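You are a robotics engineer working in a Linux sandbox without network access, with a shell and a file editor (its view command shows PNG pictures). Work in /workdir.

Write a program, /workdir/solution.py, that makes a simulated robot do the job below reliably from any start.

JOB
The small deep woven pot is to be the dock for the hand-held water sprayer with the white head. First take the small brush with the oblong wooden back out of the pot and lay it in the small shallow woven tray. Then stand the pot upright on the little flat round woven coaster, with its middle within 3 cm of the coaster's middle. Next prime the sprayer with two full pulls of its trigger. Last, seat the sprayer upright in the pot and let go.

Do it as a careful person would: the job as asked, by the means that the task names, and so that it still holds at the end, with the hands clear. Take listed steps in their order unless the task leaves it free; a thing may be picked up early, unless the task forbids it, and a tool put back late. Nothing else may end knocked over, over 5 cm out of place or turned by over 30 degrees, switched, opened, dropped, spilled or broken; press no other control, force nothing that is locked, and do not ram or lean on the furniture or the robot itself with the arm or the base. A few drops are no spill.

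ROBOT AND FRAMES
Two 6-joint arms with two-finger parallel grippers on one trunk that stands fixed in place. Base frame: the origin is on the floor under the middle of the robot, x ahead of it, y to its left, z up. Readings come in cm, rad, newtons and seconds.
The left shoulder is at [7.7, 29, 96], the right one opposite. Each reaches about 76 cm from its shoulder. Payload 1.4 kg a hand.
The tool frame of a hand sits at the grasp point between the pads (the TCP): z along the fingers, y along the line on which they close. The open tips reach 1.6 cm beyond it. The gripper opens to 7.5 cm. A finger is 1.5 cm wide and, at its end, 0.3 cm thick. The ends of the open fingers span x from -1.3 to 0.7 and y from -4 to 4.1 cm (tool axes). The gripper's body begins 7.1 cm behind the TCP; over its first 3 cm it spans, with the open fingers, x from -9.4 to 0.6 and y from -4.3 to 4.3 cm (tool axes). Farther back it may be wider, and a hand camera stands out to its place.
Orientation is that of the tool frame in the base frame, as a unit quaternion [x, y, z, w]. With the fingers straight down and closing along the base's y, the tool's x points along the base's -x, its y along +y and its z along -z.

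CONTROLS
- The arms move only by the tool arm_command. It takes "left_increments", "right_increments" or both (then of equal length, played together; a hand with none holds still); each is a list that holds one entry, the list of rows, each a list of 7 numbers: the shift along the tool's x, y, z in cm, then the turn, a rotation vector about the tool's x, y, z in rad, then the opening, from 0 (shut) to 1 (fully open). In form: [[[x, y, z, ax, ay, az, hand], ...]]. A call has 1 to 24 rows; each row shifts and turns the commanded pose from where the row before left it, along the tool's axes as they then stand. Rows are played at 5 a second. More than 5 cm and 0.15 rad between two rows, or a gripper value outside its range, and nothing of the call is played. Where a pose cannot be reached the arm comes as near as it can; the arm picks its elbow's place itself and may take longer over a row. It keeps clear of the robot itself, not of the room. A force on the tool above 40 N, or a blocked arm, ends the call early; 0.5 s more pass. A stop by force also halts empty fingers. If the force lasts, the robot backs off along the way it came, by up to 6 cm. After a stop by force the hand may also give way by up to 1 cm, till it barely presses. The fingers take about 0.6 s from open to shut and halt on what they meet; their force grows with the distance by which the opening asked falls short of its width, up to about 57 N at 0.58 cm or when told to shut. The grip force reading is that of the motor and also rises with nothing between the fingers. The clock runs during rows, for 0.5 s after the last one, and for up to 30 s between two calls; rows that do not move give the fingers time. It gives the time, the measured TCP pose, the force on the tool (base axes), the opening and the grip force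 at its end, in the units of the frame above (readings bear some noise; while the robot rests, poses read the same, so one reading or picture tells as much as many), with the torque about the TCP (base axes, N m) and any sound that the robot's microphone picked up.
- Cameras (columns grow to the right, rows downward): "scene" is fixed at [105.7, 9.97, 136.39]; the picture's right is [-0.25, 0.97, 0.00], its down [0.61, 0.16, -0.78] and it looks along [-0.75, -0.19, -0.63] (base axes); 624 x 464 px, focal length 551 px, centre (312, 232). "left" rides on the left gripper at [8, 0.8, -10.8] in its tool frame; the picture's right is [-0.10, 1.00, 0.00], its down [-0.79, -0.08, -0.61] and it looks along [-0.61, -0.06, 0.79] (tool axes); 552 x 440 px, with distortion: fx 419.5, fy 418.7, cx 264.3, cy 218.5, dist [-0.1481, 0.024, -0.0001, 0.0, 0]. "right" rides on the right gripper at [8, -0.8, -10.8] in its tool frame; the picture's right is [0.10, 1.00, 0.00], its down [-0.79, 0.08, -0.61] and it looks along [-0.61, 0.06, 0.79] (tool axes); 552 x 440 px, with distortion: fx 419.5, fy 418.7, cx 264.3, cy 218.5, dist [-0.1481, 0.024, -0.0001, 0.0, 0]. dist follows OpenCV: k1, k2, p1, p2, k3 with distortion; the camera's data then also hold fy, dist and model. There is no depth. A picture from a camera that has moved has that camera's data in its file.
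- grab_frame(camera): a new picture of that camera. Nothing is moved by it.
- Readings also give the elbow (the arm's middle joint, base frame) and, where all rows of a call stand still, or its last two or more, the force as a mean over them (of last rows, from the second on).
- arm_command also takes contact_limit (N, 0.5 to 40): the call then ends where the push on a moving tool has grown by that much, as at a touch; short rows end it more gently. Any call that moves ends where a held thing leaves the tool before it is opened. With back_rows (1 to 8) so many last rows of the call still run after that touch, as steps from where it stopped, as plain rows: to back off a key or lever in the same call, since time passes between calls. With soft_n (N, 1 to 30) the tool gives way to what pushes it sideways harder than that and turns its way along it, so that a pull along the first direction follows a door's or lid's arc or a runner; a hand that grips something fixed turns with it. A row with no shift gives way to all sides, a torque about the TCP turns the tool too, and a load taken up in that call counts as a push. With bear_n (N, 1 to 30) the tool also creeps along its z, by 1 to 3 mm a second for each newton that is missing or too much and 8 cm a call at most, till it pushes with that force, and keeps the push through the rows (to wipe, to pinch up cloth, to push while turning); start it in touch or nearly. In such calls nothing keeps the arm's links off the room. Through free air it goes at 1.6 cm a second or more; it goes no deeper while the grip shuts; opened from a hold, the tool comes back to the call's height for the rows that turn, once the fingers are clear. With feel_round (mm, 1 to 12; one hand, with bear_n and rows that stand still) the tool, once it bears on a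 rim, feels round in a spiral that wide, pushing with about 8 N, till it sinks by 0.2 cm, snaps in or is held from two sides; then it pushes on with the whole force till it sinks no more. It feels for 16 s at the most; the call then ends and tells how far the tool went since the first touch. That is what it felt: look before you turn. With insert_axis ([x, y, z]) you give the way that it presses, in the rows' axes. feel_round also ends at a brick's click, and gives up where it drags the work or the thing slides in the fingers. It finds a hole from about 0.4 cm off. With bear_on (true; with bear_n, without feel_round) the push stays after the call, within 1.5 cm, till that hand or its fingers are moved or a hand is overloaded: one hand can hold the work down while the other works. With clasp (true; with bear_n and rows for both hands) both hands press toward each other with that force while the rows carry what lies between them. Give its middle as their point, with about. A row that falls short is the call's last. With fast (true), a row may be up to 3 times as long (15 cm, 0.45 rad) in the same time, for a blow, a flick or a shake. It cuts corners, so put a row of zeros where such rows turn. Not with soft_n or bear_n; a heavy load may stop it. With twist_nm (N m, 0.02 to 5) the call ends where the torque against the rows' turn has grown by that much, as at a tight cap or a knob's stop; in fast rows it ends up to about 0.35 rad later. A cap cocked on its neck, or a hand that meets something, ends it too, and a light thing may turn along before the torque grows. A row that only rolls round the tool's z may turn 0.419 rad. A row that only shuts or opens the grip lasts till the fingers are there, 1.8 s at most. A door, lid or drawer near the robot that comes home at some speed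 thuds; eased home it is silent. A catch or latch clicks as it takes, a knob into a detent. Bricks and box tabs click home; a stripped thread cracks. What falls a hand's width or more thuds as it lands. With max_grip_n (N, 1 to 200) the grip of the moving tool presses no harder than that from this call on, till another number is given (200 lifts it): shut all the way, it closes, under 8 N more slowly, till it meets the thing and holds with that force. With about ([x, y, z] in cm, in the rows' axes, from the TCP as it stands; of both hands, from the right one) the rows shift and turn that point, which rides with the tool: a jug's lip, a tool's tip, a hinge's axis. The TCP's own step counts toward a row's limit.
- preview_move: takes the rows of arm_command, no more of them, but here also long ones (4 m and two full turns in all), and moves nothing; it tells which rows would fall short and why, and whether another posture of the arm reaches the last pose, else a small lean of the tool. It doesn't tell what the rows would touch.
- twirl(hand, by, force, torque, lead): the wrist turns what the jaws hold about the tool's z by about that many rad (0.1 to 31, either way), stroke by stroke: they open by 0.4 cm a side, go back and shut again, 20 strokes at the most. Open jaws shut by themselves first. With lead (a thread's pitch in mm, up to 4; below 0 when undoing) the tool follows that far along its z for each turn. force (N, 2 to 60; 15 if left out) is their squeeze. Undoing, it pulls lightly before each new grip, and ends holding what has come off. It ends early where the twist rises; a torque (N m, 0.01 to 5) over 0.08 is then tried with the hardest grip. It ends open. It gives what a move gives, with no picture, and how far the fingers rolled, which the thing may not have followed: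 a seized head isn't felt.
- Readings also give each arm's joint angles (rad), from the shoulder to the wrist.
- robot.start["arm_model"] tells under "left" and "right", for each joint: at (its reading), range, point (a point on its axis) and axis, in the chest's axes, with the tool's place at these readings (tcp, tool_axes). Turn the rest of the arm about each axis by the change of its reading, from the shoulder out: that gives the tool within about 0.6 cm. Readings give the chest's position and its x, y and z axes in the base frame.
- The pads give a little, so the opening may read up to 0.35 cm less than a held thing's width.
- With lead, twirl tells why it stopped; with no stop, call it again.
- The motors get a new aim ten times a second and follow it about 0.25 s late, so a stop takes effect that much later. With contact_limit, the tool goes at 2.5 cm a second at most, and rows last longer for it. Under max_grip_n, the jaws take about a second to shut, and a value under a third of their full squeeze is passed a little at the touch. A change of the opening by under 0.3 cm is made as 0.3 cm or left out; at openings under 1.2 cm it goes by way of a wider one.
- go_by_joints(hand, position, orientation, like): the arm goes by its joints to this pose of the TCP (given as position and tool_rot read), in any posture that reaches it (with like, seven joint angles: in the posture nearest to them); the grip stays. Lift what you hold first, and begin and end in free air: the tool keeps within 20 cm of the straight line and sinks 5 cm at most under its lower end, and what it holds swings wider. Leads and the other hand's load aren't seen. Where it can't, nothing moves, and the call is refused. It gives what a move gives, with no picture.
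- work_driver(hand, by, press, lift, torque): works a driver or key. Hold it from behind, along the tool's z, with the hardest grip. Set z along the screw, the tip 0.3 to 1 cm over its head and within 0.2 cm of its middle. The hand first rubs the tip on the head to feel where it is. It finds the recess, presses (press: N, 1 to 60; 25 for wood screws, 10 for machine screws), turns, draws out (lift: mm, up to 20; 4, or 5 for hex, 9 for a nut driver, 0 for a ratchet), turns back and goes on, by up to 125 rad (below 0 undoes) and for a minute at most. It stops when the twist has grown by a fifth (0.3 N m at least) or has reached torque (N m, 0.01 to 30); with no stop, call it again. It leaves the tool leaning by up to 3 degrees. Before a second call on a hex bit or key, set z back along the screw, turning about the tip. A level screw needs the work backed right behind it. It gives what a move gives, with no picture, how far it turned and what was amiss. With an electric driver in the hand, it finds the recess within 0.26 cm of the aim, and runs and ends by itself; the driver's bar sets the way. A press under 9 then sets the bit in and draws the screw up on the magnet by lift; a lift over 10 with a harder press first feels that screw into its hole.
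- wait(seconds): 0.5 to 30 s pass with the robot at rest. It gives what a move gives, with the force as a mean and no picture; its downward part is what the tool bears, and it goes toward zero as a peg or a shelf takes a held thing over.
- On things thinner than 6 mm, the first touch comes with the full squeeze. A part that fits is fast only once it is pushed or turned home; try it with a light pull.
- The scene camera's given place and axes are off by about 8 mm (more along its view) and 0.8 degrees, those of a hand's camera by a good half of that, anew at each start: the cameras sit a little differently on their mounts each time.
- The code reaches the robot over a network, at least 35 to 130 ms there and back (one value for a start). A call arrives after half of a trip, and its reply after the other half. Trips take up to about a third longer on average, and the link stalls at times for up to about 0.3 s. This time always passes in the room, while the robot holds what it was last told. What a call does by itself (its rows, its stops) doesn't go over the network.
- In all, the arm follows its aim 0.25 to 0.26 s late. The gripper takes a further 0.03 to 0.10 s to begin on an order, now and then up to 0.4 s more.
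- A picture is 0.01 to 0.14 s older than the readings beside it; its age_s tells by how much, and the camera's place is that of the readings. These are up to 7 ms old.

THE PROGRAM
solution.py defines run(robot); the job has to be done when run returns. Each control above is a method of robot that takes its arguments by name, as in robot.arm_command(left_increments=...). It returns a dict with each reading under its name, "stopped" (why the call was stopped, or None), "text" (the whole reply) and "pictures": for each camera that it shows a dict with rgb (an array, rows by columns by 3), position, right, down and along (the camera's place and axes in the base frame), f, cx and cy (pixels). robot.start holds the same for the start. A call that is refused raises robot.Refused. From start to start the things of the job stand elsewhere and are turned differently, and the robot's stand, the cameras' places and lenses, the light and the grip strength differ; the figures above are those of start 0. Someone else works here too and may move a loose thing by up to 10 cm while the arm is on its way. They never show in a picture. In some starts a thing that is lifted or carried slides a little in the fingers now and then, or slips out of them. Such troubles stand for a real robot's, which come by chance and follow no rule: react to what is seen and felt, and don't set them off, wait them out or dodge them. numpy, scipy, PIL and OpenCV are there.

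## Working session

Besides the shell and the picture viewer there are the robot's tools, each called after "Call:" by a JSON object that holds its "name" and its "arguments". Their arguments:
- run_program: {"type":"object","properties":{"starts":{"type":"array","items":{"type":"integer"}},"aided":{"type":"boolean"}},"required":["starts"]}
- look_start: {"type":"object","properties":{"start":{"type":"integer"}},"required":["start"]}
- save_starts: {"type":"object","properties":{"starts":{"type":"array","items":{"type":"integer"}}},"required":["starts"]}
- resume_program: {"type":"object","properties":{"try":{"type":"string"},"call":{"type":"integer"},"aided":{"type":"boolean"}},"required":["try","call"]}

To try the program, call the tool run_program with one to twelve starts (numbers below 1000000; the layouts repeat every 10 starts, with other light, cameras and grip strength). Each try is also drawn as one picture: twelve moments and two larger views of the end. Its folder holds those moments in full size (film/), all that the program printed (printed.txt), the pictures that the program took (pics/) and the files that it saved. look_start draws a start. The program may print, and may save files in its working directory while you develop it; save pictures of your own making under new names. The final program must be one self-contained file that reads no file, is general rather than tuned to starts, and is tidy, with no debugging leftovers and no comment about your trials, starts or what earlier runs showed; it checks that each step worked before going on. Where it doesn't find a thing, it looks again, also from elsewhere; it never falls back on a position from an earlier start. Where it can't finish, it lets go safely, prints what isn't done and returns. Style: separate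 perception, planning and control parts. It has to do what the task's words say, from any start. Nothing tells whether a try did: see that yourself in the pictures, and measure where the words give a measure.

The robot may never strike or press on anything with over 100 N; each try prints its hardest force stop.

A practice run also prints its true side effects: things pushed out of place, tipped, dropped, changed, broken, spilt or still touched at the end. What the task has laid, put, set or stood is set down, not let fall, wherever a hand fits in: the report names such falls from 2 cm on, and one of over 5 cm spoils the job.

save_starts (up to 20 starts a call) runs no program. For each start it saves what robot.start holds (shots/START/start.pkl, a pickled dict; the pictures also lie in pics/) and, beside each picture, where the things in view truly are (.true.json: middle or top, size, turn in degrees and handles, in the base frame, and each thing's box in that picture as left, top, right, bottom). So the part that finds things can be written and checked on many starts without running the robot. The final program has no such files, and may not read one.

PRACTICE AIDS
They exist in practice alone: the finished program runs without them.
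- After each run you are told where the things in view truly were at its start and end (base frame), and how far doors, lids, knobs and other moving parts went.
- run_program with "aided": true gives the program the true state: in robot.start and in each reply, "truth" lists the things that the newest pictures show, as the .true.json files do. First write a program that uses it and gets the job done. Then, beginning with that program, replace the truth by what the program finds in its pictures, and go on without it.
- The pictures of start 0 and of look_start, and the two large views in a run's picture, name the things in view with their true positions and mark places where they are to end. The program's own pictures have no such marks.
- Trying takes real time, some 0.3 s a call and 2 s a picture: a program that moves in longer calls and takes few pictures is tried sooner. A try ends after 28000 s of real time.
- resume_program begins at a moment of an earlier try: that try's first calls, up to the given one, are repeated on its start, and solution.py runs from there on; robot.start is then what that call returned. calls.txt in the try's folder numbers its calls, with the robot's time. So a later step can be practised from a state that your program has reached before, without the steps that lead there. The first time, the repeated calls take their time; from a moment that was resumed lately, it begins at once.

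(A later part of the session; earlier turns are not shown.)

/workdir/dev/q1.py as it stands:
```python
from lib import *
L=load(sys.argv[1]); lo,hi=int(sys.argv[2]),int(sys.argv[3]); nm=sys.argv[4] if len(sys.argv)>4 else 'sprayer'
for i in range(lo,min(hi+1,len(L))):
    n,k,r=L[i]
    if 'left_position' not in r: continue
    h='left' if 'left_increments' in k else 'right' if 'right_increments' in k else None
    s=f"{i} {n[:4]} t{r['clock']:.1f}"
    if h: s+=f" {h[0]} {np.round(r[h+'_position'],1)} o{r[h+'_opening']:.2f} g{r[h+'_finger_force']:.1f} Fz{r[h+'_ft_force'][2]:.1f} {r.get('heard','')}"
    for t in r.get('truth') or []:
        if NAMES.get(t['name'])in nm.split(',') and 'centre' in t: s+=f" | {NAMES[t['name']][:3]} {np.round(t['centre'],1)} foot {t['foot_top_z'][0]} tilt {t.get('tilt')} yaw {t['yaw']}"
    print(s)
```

View /workdir/runs/028_start277/film.png

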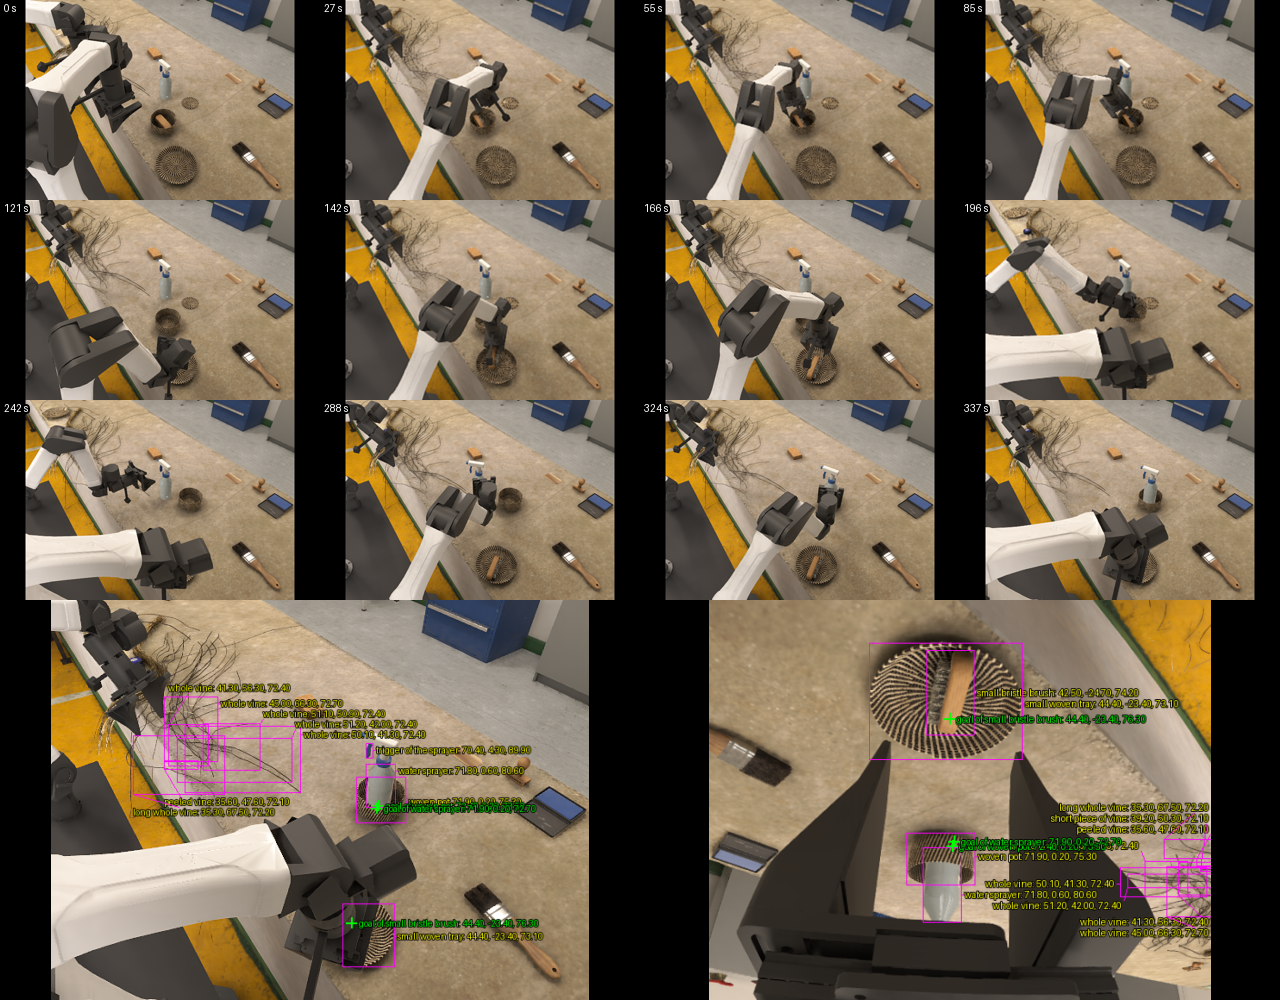

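```bash
cd /workdir/dev; python rp.py 028_start277 -v -r 14,62 2>&1 | cut -c1-210 | grep -v "^ *$" | tail -75; python q1.py 028_start277 16 58 brush,pot | awk 'NR%3==1' | cut -c1-190
```

```text
 14 r pick/set_opening n2 at[52.1 -2.8 75.7] m[0.1 0.1 0. ] 0d o3.52 F[-4 -2  0]   
 15 r pick/take_weight n4 at[51.7 -3.  77.6] m[-0.6 -0.4 -1.9] 1d o3.52 F[ 2  0 -4]   
 16 r pick/settle n4 at[52.4 -2.8 84. ] m[ 0.3 -0.   0.4] 1d o0.00 F[ 0 -1 -1] stopped in row 4 (right hand): the held thing left the tool; the commanded pose is now the measured one  
Trying to lay the brush in the tray: the brush has slipped
 17 r leave/set_opening n4 at[52.4 -2.8 84. ] m[-0.  0.  0.] 0d o5.96 F[ 1  0 -1]   
 18 r release/leave n7 at[52.2 -2.9 85.5] m[-0.2 -0.2 -1.2] 1d o5.96 F[ 0  1 -2]   
 19 r release/leave n7 at[52.3 -3.3 88.8] m[-0.1  0.2  0.2] 0d o5.96 F[7 3 1]   
 20 r release/leave n6 at[52.4 -4.4 91.4] m[ 0.2 -0.   0.4] 1d o5.96 F[6 3 1]   
 21 r release/leave n5 at[52.2 -4.9 92.6] m[0.1 0.1 1. ] 1d o5.96 F[-2  0 -1]   
 22 r look_down_on/go n21 at[45.5 -7.3 86.1] m[-0.2 -0.3 -0.6] 1d o5.96 F[ 5  3 -1]   
     23s: tra 59/0.98, pot 30/1.00, coa 60/1.00, bru 21/0.72, bru 29/0.71, bru 29/0.69, bru 32/0.89, bru 40/0.85, bru 15/0.83, bru 45/0.90, bru 41/0.87, bru 41/0.87, bru 41/0.89, bru 16/0.94, bru 23/0.70, bru 2
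 26 r reach/go n12 at[48.2  0.2 86.6] m[0.2 0.2 0.8] 1d o5.96 F[2 1 1]   
 27 r reach/set_opening n2 at[48.2  0.2 86.6] m[-0.  0.  0.] 0d o5.96 F[1 1 2]   
     28s: tra 60/1.00, pot 51/1.00, coa 60/1.00, bru 41/1.00, spr 90/0.90 29r: pot 32/1.00, coa 34/1.00, bru 35/1.00 || tra(-0.5,0.3) pot(-0.5,-0.0) coa(-0.2,0.5) bru(-2.4,-0.3,-14d,t-59) spr(-0.0,0.8,2d)
 30 r reach/settle n7 at[48.8 -0.4 82.3] m[-0.1 -0.   0.1] 1d o5.96 F[2 2 1]   
     31r: pot 29/1.00, coa 17/1.00, bru 44/1.00 || pot(-0.4,0.1) coa(-0.2,0.5) bru(-2.2,-0.0,-12d,t-59)
 32 r reach/settle n5 at[49.4 -0.4 80.4] m[-0.3 -0.   0.1] 0d o5.96 F[-3 -2  1]   
     33r: pot 29/1.00, bru 48/1.00 || pot(-0.5,0.2) bru(-2.1,0.1,-12d,t-59)
 34 r reach/settle n4 at[49.4 -0.5 80.1] m[0.2 0.3 0.5] 1d o5.96 F[1 2 2]   
 35 r reach/settle n9 at[49.4 -0.5 79.8] m[-0.1  1.   3.7] 2d o5.96 F[ 3  4 14]   
 36 r reach/settle n8 at[49.4 -0.6 79.6] m[0.  0.7 3. ] 2d o5.96 F[-8 -2 23]   
 37 r reach/settle n7 at[49.4 -0.6 79.2] m[0.  0.7 2.7] 2d o5.98 F[-5  1 31]   
Trying to lay the brush in the tray: the fingers do not get round the brush
 38 r let_go/leave n7 at[48.   0.8 78.7] m[-1.2  0.4 -3.5] 2d o6.03 F[-7  3 17]   
 39 r let_go/leave n11 at[49.8 -1.2 78.8] m[ 0.5 -1.9 -5.6] 4d o5.96 F[-5 -2  2]   
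 40 r let_go/leave n10 at[50.   0.3 84.4] m[ 0.8 -0.7 -0.9] 2d o5.96 F[-3 -2  1]   
     41s: tra 59/0.98, pot XX 36/0.88, coa 60/1.00, bru XX 0/0.00, spr 49/0.83, pot 44/1.00, bru XX 22/0.58, bru XX 25/0.51, bru XX 25/0.51, bru 42/0.86, bru 50/0.98, bru 23/0.92, bru 28/0.90, bru 31/0.94, bru 
 42 r reach/go n18 at[51.5 -2.  85.9] m[-0.5  0.3 -1.2] 2d o5.96 F[5 4 0]   
 43 r reach/set_opening n2 at[51.5 -2.  85.9] m[-0. -0.  0.] 0d o5.96 F[5 3 1]   
     44s: tra 59/0.98, pot 48/0.98, coa 60/1.00, bru 21/1.00, spr 90/0.83 45r: pot 28/1.00, coa 42/1.00, bru 30/1.00 || tra(-0.5,0.4) pot(-0.5,0.2) coa(-0.2,0.5) bru(-2.4,-0.6,-11d,t-44) spr(-0.1,0.8,1d)
 46 r reach/settle n2 at[51.9 -3.  83.5] m[ 0.2 -0.1  0.2] 1d o5.96 F[ 6  6 -1]   
     47r: pot 27/0.96, coa 46/1.00, bru 34/1.00 || pot(-0.5,0.3) coa(-0.3,0.5) bru(-2.3,-0.5,-11d,t-44)
 48 r reach/settle n3 at[52.3 -3.4 81.2] m[0.3 0.4 1.4] 1d o5.96 F[-3 -1  1]   
     49r: pot 24/0.96, coa 36/0.97, bru 49/1.00 || pot(-0.5,0.3) coa(-0.3,0.5) bru(-2.2,-0.2,-11d,t-44)
 50 r reach/settle n1 at[52.6 -2.9 80.8] m[-0.  -0.2 -0.1] 0d o5.96 F[1 1 1]   
 51 r reach/settle n6 at[53.8 -3.7 78.9] m[1.2 0.8 1.9] 4d o5.94 F[ 0 -1  6]   
 52 r reach/settle n4 at[52.  -4.4 76.2] m[-0.3 -0.6 -1.1] 1d o5.94 F[2 0 2]   
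 53 r reach/settle n5 at[52.6 -4.3 76.8] m[-1.2 -0.8 -2.3] 4d o5.94 F[ 2  1 -1]   
 54 r pick/set_opening n2 at[52.6 -4.2 76.9] m[-0.  0.  0.] 0d o3.32 F[1 0 0]   
 55 r pick/take_weight n3 at[52.2 -4.4 78.8] m[-0.2 -0.1 -0.6] 1d o3.32 F[ 3  2 -5]   
 56 r pick/settle n4 at[52.6 -4.2 84.8] m[-0.   0.   0.1] 0d o3.32 F[ 2  2 -3]   
 57 r move/put n5 at[50.6 -8.  84.2] m[-0.1  0.3  0.3] 1d o3.32 F[ 6  3 -2]   
 58 r move/put n5 at[ 48.5 -12.8  83.8] m[ 0. -0.  0.] 0d o3.32 F[ 5  3 -2]   
 59 r move/put n5 at[ 46.6 -16.4  80.2] m[-0.1  0.2 -0.2] 0d o3.32 F[ 7  0 -3]   
 60 r move/put n5 at[ 44.5 -21.3  79.4] m[ 0.4 -0.   0.6] 1d o3.32 F[-2  0  2]   
 61 r move/put n2 at[ 43.6 -23.   79.2] m[-0.2  0.  -0.7] 1d o3.32 F[ 4  0 -3]   
16 arm_ t25.5 r [52.4 -2.8 84. ] o0.00 g41.6 Fz-0.6  | bru [51.  -2.9 74.2] foot 72.4 tilt 90 yaw -100.0 | pot [52.  -3.1 75. ] foot 72.0 tilt 0 yaw -89.0
19 arm_ t31.4 r [52.3 -3.3 88.8] o5.96 g0.2 Fz0.9  | bru [51.  -2.9 74.2] foot 72.4 tilt 90 yaw -100.0 | pot [52.  -3.1 75. ] foot 72.0 tilt 0 yaw -89.0
22 arm_ t39.9 r [45.5 -7.3 86.1] o5.96 g0.1 Fz-0.7  | bru [51.  -2.9 74.2] foot 72.4 tilt 90 yaw -100.0 | pot [52.  -3.1 75. ] foot 72.0 tilt 0 yaw -89.0
30 arm_ t53.1 r [48.8 -0.4 82.3] o5.96 g0.0 Fz1.2  | bru [51.  -2.9 74.2] foot 72.4 tilt 90 yaw -100.0 | pot [52.  -3.1 75. ] foot 72.0 tilt 0 yaw -89.0
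35 arm_ t60.0 r [49.4 -0.5 79.8] o5.96 g0.3 Fz14.2  | bru [51.  -2.9 74.3] foot 72.4 tilt 91 yaw -100.0 | pot [52.  -3.1 75. ] foot 71.9 tilt 1 yaw -89.0
38 arm_ t66.4 r [48.   0.8 78.7] o6.03 g3.3 Fz17.3  | bru [50.2 -2.2 75.7] foot 72.6 tilt 111 yaw -103.0 | pot [51.  -2.2 76.8] foot 70.6 tilt 24 yaw -91.0
42 arm_ t78.9 r [51.5 -2.  85.9] o5.96 g0.1 Fz0.4  | bru [54.3 -5.1 74.1] foot 72.0 tilt 78 yaw -100.0 | pot [55.2 -5.3 75. ] foot 72.0 tilt 0 yaw -89.0
48 arm_ t83.9 r [52.3 -3.4 81.2] o5.96 g0.1 Fz1.0  | bru [54.3 -5.1 74.1] foot 72.0 tilt 78 yaw -100.0 | pot [55.2 -5.3 75. ] foot 72.0 tilt 0 yaw -89.0
52 arm_ t88.8 r [52.  -4.4 76.2] o5.94 g0.0 Fz2.0  | bru [52.6 -4.7 75.8] foot 73.3 tilt 108 yaw -102.0 | pot [53.2 -4.8 77. ] foot 70.8 tilt 28 yaw -91.0
55 arm_ t93.0 r [52.2 -4.4 78.8] o3.32 g57.2 Fz-4.6  | bru [52.9 -4.9 77.2] foot 74.5 tilt 112 yaw -96.0 | pot [54.  -4.7 75. ] foot 72.0 tilt 0 yaw -90.0
58 arm_ t97.8 r [ 48.5 -12.8  83.8] o3.32 g56.7 Fz-2.0  | bru [ 49.1 -12.7  82.3] foot 78.9 tilt 107 yaw -113.0 | pot [54.  -4.7 75. ] foot 72.0 tilt 0 yaw -90.0
```

```bash
cd /workdir/dev; wc -l src/*.py; cat build.sh; cat src/g_control.py
```

```text
  180 src/a_base.py
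  224 src/b_picture.py
  355 src/d_world.py
   76 src/e_kin.py
  262 src/f_plan.py
  434 src/g_control.py
 1531 total
#!/bin/bash
cd /workdir/dev; cat src/*.py > /workdir/solution.py
[ "$1" = final ] || sed "s/@MODE@/$1/" devtail.py >> /workdir/solution.py
python -c "import ast;ast.parse(open('/workdir/solution.py').read())" && wc -l /workdir/solution.py


# ======================================================================================
# Control
# ======================================================================================

class Hands:
    """Moves the arms. Goals are true poses; the hands' errors are taken off here.

    The joints are soft, so every call starts from the measured posture, and the command has to be
    ahead of that: by the play that friction leaves each joint, and by the sag under a load.
    """

    ROW_TURN = 0.12
    STRETCHED = 0.7                                                 # bend of the elbow under which the arm swings
    PLAY = DEG * np.array([0.2, 0.62, 0.45, 0.42, 0.32, 0.3])       # the shoulder's at a reach of 50 cm
    STIFFNESS = np.array([8000, 8000, 8000, 1000, 1000, 1000])      # N cm per rad

    def __init__(self, robot, world):
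        self.robot, self.world = robot, world
        self.asked = dict.fromkeys(HANDS, 1.0)
        self.sag, self.play = dict.fromkeys(HANDS, np.zeros(6)), dict.fromkeys(HANDS, np.zeros(6))
        self.widths = {}        # for a hand with a load: the openings that tell of a good hold
        self.heard = ""

    def command(self, hand):
        """The pose that the hand is told to hold."""
        return self.world.arms[hand].tool(self.world.posture[hand] + self.sag[hand] + self.play[hand])

    def send(self, hand, commands, play, **options):
        """Plays one row for each of these commanded poses; tells whether the arm went all the way."""
        world = self.world
        rows = [[*six_of(inv(last) @ command).tolist(), self.asked[hand]]
                for last, command in itertools.pairwise([self.command(hand), *commands])]
        reply = self.robot.arm_command(**{hand + "_increments": [rows]}, **options)
        world.take_readings(reply)
        self.heard, short = str(reply.get("heard", "")), "out of reach" in reply["text"]
        self.play[hand] = np.zeros(6) if reply["stopped"] else play
        if hand not in world.held or reply["stopped"]:
            self.sag[hand] = np.zeros(6)
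        elif not short:
            self.sag[hand] = world.arms[hand].posture(commands[-1])[0] - world.posture[hand] - play
        if hand in self.widths and not (self.holds(hand) and reply[hand + "_finger_force"] > 10):
            del self.widths[hand]
            raise Setback(f"the {world.held[hand]} has slipped")
        if reply["stopped"] and not (hand in self.widths and "blocked" in reply["stopped"]):
            raise Setback(f"the {hand} arm was {reply['stopped']}")
        return not (short or reply["stopped"])

    def holds(self, hand):
        return self.widths[hand][0] < self.world.opening[hand] < self.widths[hand][1]

    def divided(self, start, ends, step):
        """Poses along straight lines through the ends, at most a row apart."""
        poses = []
        for end in ends:
            count = int(way_length(start, end, step / self.ROW_TURN) / step) + 1
            spin = vector_of(start[:3, :3].T @ end[:3, :3])
            poses += [pose((start + share * (end - start))[:3, 3], start[:3, :3] @ rotation_of(share * spin))
                      for share in np.arange(1, count + 1) / count]
            start = end
        return poses

    def advance(self, hand, reads, step, weight=0.0):
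        """One call through these poses as they are to be read, taking up the play and a new weight.

        A stretched arm is given time to stop swinging, since the readings don't show all of that.
        """
        arm, last, play, commands = self.world.arms[hand], self.world.posture[hand], self.play[hand], []
        levers = (arm.tool(last + 1e-4 * np.eye(6)) - arm.tool(last))[:, 2, 3] / 1e-4
        sag = self.sag[hand] + weight * levers / self.STIFFNESS
        for read in reads:
            posture = arm.posture(read)[0]
            most = self.PLAY * (1, gap(read, pose(arm.base)) / 50, 1, 1, 1, 1)
            play, last = np.clip(play + 4 * (posture - last), -most, most), posture
            commands.append(arm.tool(posture + sag + play))
        commands = self.divided(self.command(hand), commands, step)
        if min(last[2], self.world.posture[hand][2]) < arm.straight + self.STRETCHED:
            commands += 3 * commands[-1:]
        return self.send(hand, commands[:24], play)

    def follow(self, hand, tools, step, per_call=18):
        """Goes through these poses by at most this many cm a row; tells whether the arm went all the way."""
        way = self.divided(self.world.read[hand], self.world.as_read(hand, np.array(tools)), step)
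        return all(self.advance(hand, way[i:i + per_call], 1.1 * step) for i in range(0, len(way), per_call))

    def miss(self, hand, tool, height_counts=1.0):
        now = self.world.tool(hand)
        return way_length(now, shifted(tool, (1 - height_counts) * (now - tool)[2, 3] * UP), 12)

    def settle(self, hand, tool, within, step=1.5, tries=3, height_counts=0.6):
        """Goes to a pose, and makes up for what the soft joints leave undone."""
        for _ in range(tries):
            if self.miss(hand, tool, height_counts) > within:
                self.follow(hand, [tool], step)

    def set_opening(self, hand, opening, rows=2, force=200):
        """Opens or shuts the fingers, anew if they are stopped, and gives the opening that they come to."""
        self.asked[hand] = float(opening / FULL_OPENING)
        try:
            self.send(hand, rows * [self.command(hand)], self.play[hand], max_grip_n=force)
        except Setback:
            self.send(hand, rows * [self.command(hand)], self.play[hand], max_grip_n=force)
        return self.world.opening[hand]

    def take_weight(self, hand, weight):
        """Lifts a load clear of the ground, so that the hand stays level while the weight comes on it."""
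        start = self.world.read[hand]
        self.advance(hand, [shifted(start, height * UP) for height in (0.7, 1.6, 2.5)], 1.3, weight)

    def touch_down(self, hand, depth):
        """Lowers the load until it stands, and lets the ground take its weight over."""
        lowest = self.world.tool(hand)[2, 3] - depth
        for _ in range(int(depth / 0.4) + 1):
            before = self.world.tool(hand)
            self.follow(hand, [shifted(before, -0.7 * UP)], 0.4)
            if not lowest < self.world.tool(hand)[2, 3] < before[2, 3] - 0.2:
                break
        self.send(hand, self.divided(self.command(hand), [self.world.read[hand]], 0.8)[:24], np.zeros(6))


class Skills:
    """Looking, taking and putting down, each with its own checks."""

    SWEEP = ((55, 0), (42, -22), (42, 22), (68, -22), (68, 22))

    def __init__(self, robot):
        self.robot, self.world = robot, World(robot.start)
        self.eyes, self.planner = Eyes(robot, self.world), Planner(self.world)
        self.hands = Hands(robot, self.world)
        self.exits = {}         # for a hand that is among the things: its way out
        self.grip = None        # with which that hand works
        self.origin = None      # where its load was taken from
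        self.loose = set()      # things that were taken and have not been put down as planned
        self.missing = []       # things that the last search did not find

    # ---- looking ----

    def go(self, hand, tool):
        for _ in range(3):
            if self.hands.follow(hand, self.planner.transit(hand, tool), 4.0):
                return
            self.hands.follow(hand, [shifted(self.world.tool(hand), 3 * UP)], 1.5)
        raise Setback(f"the {hand} arm falls short")

    def watch(self, hand, point):
        tool = self.planner.rest(hand, point)
        if self.hands.miss(hand, tool) > 3:
            self.go(hand, tool)

    def look_down_on(self, name):
        """Brings a camera over the spot where a thing has fallen."""
        spot = self.world.place(name)[:3, 3]
        hand, tool = self.planner.overhead(spot)
        self.watch(other_hand(hand), spot)
        self.go(hand, tool)

    def find(self, *names):
        """Makes sure that these things have just been seen, if need be from other places."""
        world, idle = self.world, [hand for hand in HANDS if hand not in self.exits]
        for name in set(names) & set(FALLS) & world.lost & set(world.standing()):
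            with self.tolerance(f"Looking down on the {name}"):
                self.look_down_on(name)
        seen = self.eyes.look("scene", *(HANDS if world.lost & set(names) else ()))
        self.missing = [name for name in names if not seen[name]]
        near = [world.place(name)[:3, 3] for name in self.missing if name in world.anchor]
        for count, spot in enumerate(near + [np.array([x, y, TABLE_Z]) for x, y in self.SWEEP]):
            if not self.missing:
                return
            for name in self.missing * (count == len(near)):
                world.lose(name)
            for hand in idle:
                self.watch(hand, spot)
            seen = self.eyes.look("scene", *HANDS)
            self.missing = [name for name in self.missing if not seen[name]]
        if self.missing:
            raise Setback("can't find the " + " or the ".join(self.missing))

    # ---- taking ----

    def reach(self, hand, name, grip, within):
        """Brings the open fingers round a thing; the hand's own camera has to see it on the way."""
        world, hands, planned = self.world, self.hands, self.world.place(name)

        def aim(distance):
            return world.place(name) @ shifted(grip.tool, distance * grip.way)

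        self.watch(other_hand(hand), planned[:3, 3])
        self.go(hand, aim(STAND_OFF))
        hands.set_opening(hand, grip.opening)
        self.exits[hand], self.grip = [aim(STAND_OFF)], grip
        views = 0
        for distance in (STAND_OFF, 5.5, 3.2):
            hands.settle(hand, aim(distance), 0.5, tries=2)
            seen = distance < STAND_OFF and hand in self.eyes.look(hand)[name]
            seen = seen or hand in self.eyes.look("scene", hand)[name]
            views += seen
            if way_length(planned, world.place(name), 12) > 4:
                raise Setback(f"the {name} is not where it was")
            if not seen and (views < 2 if distance < 5 else distance < STAND_OFF and not views):
                world.lose(name)
                raise Setback(f"the {hand} camera does not show the {name}")
        hands.settle(hand, aim(3.2), within)
        hands.settle(hand, aim(0), within, step=0.8)
        self.exits[hand] = [aim(STAND_OFF / 2), aim(STAND_OFF)]
        if hands.miss(hand, aim(0), 0.6) > within + 0.7:
            raise Setback(f"the fingers do not get round the {name}")

    def leave(self, hand):
        """Opens the fingers and draws them back from among the things."""
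        if hand in self.exits:
            if self.hands.asked[hand] < self.grip.opening / FULL_OPENING:
                self.hands.set_opening(hand, self.grip.opening, rows=4)
            self.hands.follow(hand, self.exits.pop(hand), 1.0, per_call=3)

    def pick(self, hand, name, grip):
        world = self.world
        self.planner.tried.append((hand, world.place(name) @ grip.tool))
        self.reach(hand, name, grip, 0.4)
        hold = grip.held.copy()
        hold[2, 3] = (inv(world.place(name)) @ world.tool(hand))[2, 3]
        self.grip, self.origin = grip._replace(held=hold), world.place(name)
        if not grip.widths[0] < self.hands.set_opening(hand, 0, force=grip.force) < grip.widths[1]:
            world.lose(name)
            raise Setback(f"the fingers missed the {name}")
        self.planner.tried.pop()
        world.take(hand, name, hold)
        self.hands.widths[hand] = grip.widths
        self.loose.add(name)
        lifted = shifted(world.tool(hand), self.planner.lift(name) * UP)
        self.hands.take_weight(hand, WEIGHT[name])
        self.hands.settle(hand, lifted, 1.5, step=1.8, tries=1)

    # ---- putting down ----

    def put(self, hand, goals_now):
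        """Carries the load over the best of its goals, looks where that is now, and sets it down."""
        world, hands, name = self.world, self.hands, self.world.held[hand]
        for _ in range(4):
            goals = goals_now()
            cost, goal = self.planner.best_goal(hand, name, self.grip, goals)
            if np.isinf(cost):
                raise Setback(f"the {name} can't be put down there")
            way = self.planner.carry(hand, goal)
            hands.follow(hand, way, 1.8, per_call=5)
            self.eyes.look("scene", hand, other_hand(hand))
            shift = (goals_now()[0][0] - goals[0][0])[:3, 3]
            if np.linalg.norm(shift) < 1.5 and gap(way[-1], world.tool(hand)) < 2.5:
                break
        else:
            raise Setback(f"the {name} does not get to its place")
        tool = shifted(goal, shift) @ inv(world.place(name)) @ world.tool(hand)
        hands.settle(hand, shifted(tool, (way[-1] - tool)[2, 3] * UP), 0.4, height_counts=0.2)
        if gap(tool, world.tool(hand)) > 1.5:
            raise Setback(f"the {name} does not get over its place")
        hands.follow(hand, [shifted(tool, 1.2 * UP)], 1.0)
        hands.follow(hand, [shifted(tool, 0.5 * UP)], 0.8)
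        hands.touch_down(hand, 2.5)
        self.loose.discard(name)
        self.release(hand)

    def release(self, hand):
        """Lets the load go. Fingers that hold it farther up first sink a little, so that it can't hang on them."""
        world, name, tool = self.world, self.world.held[hand], self.world.tool(hand)
        way = world.place(name)[:3, :3] @ self.grip.way
        world.release(hand)
        excess = (tool - world.place(name) @ self.grip.tool)[2, 3]
        if self.hands.widths.pop(hand, None) and 1 < excess < 6:
            tool = shifted(tool, -excess / 3 * UP)
        self.exits[hand] = [tool, shifted(tool, 3 * way[2] * UP), shifted(tool, STAND_OFF * way)]
        self.leave(hand)

    def still_holds(self, hand):
        """Tells whether the load is in the fingers; after a slip they may have caught it farther up."""
        world, hands = self.world, self.hands
        if hand in world.held and hand not in hands.widths and world.opening[hand] > THINNEST:
            width = hands.set_opening(hand, 0, rows=4, force=self.grip.force)
            if width > THINNEST:
                hands.widths[hand] = (width / 2, width + 1)
                world.slide(hand)
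                self.grip = self.grip._replace(held=inv(world.place(world.held[hand])) @ world.tool(hand))
        return hand in hands.widths

    def set_aside(self, hand):
        """Frees a hand after a setback: what it still holds is put down, where it came from if possible."""
        world, name = self.world, self.world.held[hand]
        back = self.origin[None], np.zeros(1)
        for goals in (back, self.planner.parking(name)):
            if self.still_holds(hand) and gap(world.place(name), self.origin) > 2:
                with self.tolerance(f"Putting the {name} aside"):
                    self.eyes.look("scene", *HANDS)
                    self.put(hand, lambda: goals)
        if self.still_holds(hand):
            with self.tolerance(f"Setting the {name} down"):
                self.hands.touch_down(hand, world.place(name)[2, 3] - TABLE_Z + 3)
        if hand in world.held:
            world.lose(name)
            self.release(hand)

    @contextlib.contextmanager
    def tolerance(self, doing):
        try:
            yield
        except (Setback, self.robot.Refused) as trouble:
            print(f"{doing}: {trouble}")

    def let_go(self):
        """Empties the hands and draws them back; each gets a second try."""
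        for hand in 2 * HANDS:
            with self.tolerance("Letting go"):
                if hand in self.world.held:
                    self.set_aside(hand)
                self.leave(hand)

    def withdraw(self):
        for hand in HANDS:
            with self.tolerance("Withdrawing"):
                self.watch(hand, self.planner.MIDDLE)


# ======================================================================================
# The job
# ======================================================================================

# Whether a step is done, its words, the things that have to be seen for it, and how it is done.
Step = namedtuple("Step", "done text things action")


class Job(Skills):
    """Does whichever step is the first that the pictures do not show as done."""

    ROUNDS = 18
    ON_TARGET = {"brush": 3.8, "pot": 2.0, "sprayer": 2.5}      # cm from the base's middle
    POT_LIMIT = 2.8     # will do for the pot after one try to better it, or once priming has begun

    def __init__(self, robot):
        super().__init__(robot)
        self.pulls = 0
        self.parked = []
        self.limits = dict(self.ON_TARGET)

    def run(self):
        for cameras in (["scene"], HANDS):
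            self.eyes.study([Picture(camera, self.robot.start["pictures"][camera]) for camera in cameras])
        for _ in range(self.ROUNDS):
            step = self.steps_left()[0]
            with self.tolerance(f"Trying to {step.text}"):
                if not step.action:
                    self.withdraw()
                self.find(*step.things)
                if step.text != self.steps_left()[0].text:
                    continue
                if not step.action:
                    print("The job is done.")
                    return
                step.action()
            self.let_go()
        self.withdraw()
        print("Not done: " + "; ".join(step.text for step in self.steps_left()))

    def rests(self, name, base):
        world = self.world
        return (not world.lost & {name, base} and name not in self.loose and lean_of(world.place(name)) < 10 * DEG
                and gap(world.place(name), world.place(base)) < self.limits[name])

    def coaster_covered(self):
        """Whether the pot is seen to hide the coaster, or may do so because that is nowhere else."""
        world = self.world
        return "coaster" in self.missing or (not world.lost & {"pot", "coaster"} and world.base_of("pot") == "coaster")

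    def steps_left(self):
        def placing(text, name, base):
            things = [name] if base == "coaster" and self.coaster_covered() else [name, base]
            return Step(self.rests(name, base), text, things, lambda: self.bring(name, base))

        steps = [placing("lay the brush in the tray", "brush", "tray"),
                 placing("stand the pot on the coaster", "pot", "coaster"),
                 Step(self.pulls >= 2, "prime the sprayer", ["sprayer"], self.prime),
                 placing("seat the sprayer in the pot", "sprayer", "pot"),
                 Step(False, "check the result", ["tray", "brush", "pot", "sprayer"], None)]
        return [step for step in steps if not step.done]

    def move(self, name, goals_now):
        """Takes a thing to one of its goals; tells whether a hand can do that."""
        choice = self.planner.transfer(name, goals_now())
        if choice:
            self.pick(choice.hand, name, choice.grip)
            self.put(choice.hand, goals_now)
            self.eyes.look(choice.hand)
            self.find(name)
        return bool(choice)

    def park(self, name):
        """Stands a thing free on the table, to get it out of the way or to take it in another way."""
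        goals = self.planner.parking(name)
        if self.parked.count(name) >= 3 or not self.move(name, lambda: goals):
            self.world.lose(name)
            raise Setback(f"no hand can take the {name} to its place")
        self.parked.append(name)

    def bring(self, name, base):
        world = self.world
        if name == "pot" and self.coaster_covered():
            self.limits["pot"] = self.POT_LIMIT
        if name == "pot" and "sprayer" in world.anchor and world.base_of("sprayer") == "pot":
            self.park("sprayer")
        elif base in world.lost or not self.move(name, lambda: self.planner.goals(name, base)):
            self.park(name)

    def prime(self):
        world = self.world
        self.limits["pot"] = self.POT_LIMIT
        choices = self.planner.choices("sprayer", GRIPS["trigger"])
        if not choices:
            return self.park("sprayer")
        _, hand, grip = choices[0]
        self.planner.tried.append((hand, world.place("sprayer") @ grip.tool))
        self.reach(hand, "sprayer", grip, 0.25)
        while self.pulls < 2:
            width = self.hands.set_opening(hand, 0, rows=8, force=grip.force)
            pulled = "click" in self.hands.heard and grip.widths[0] < width < grip.widths[1]
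            self.pulls += pulled
            self.hands.set_opening(hand, FULL_OPENING, rows=8)
            # A pull walks the sprayer toward its nozzle; the fingers follow, to leave it standing free.
            world.expect("sprayer", world.place("sprayer") @ pose((0.45, 0, 0)))
            self.hands.follow(hand, [world.place("sprayer") @ grip.tool], 0.8)
            self.exits[hand] = [world.place("sprayer") @ shifted(grip.tool, STAND_OFF * grip.way)]
            if not pulled:
                raise Setback("the trigger was not pulled all the way")
        self.planner.tried.pop()


def run(robot):
    Job(robot).run()
```

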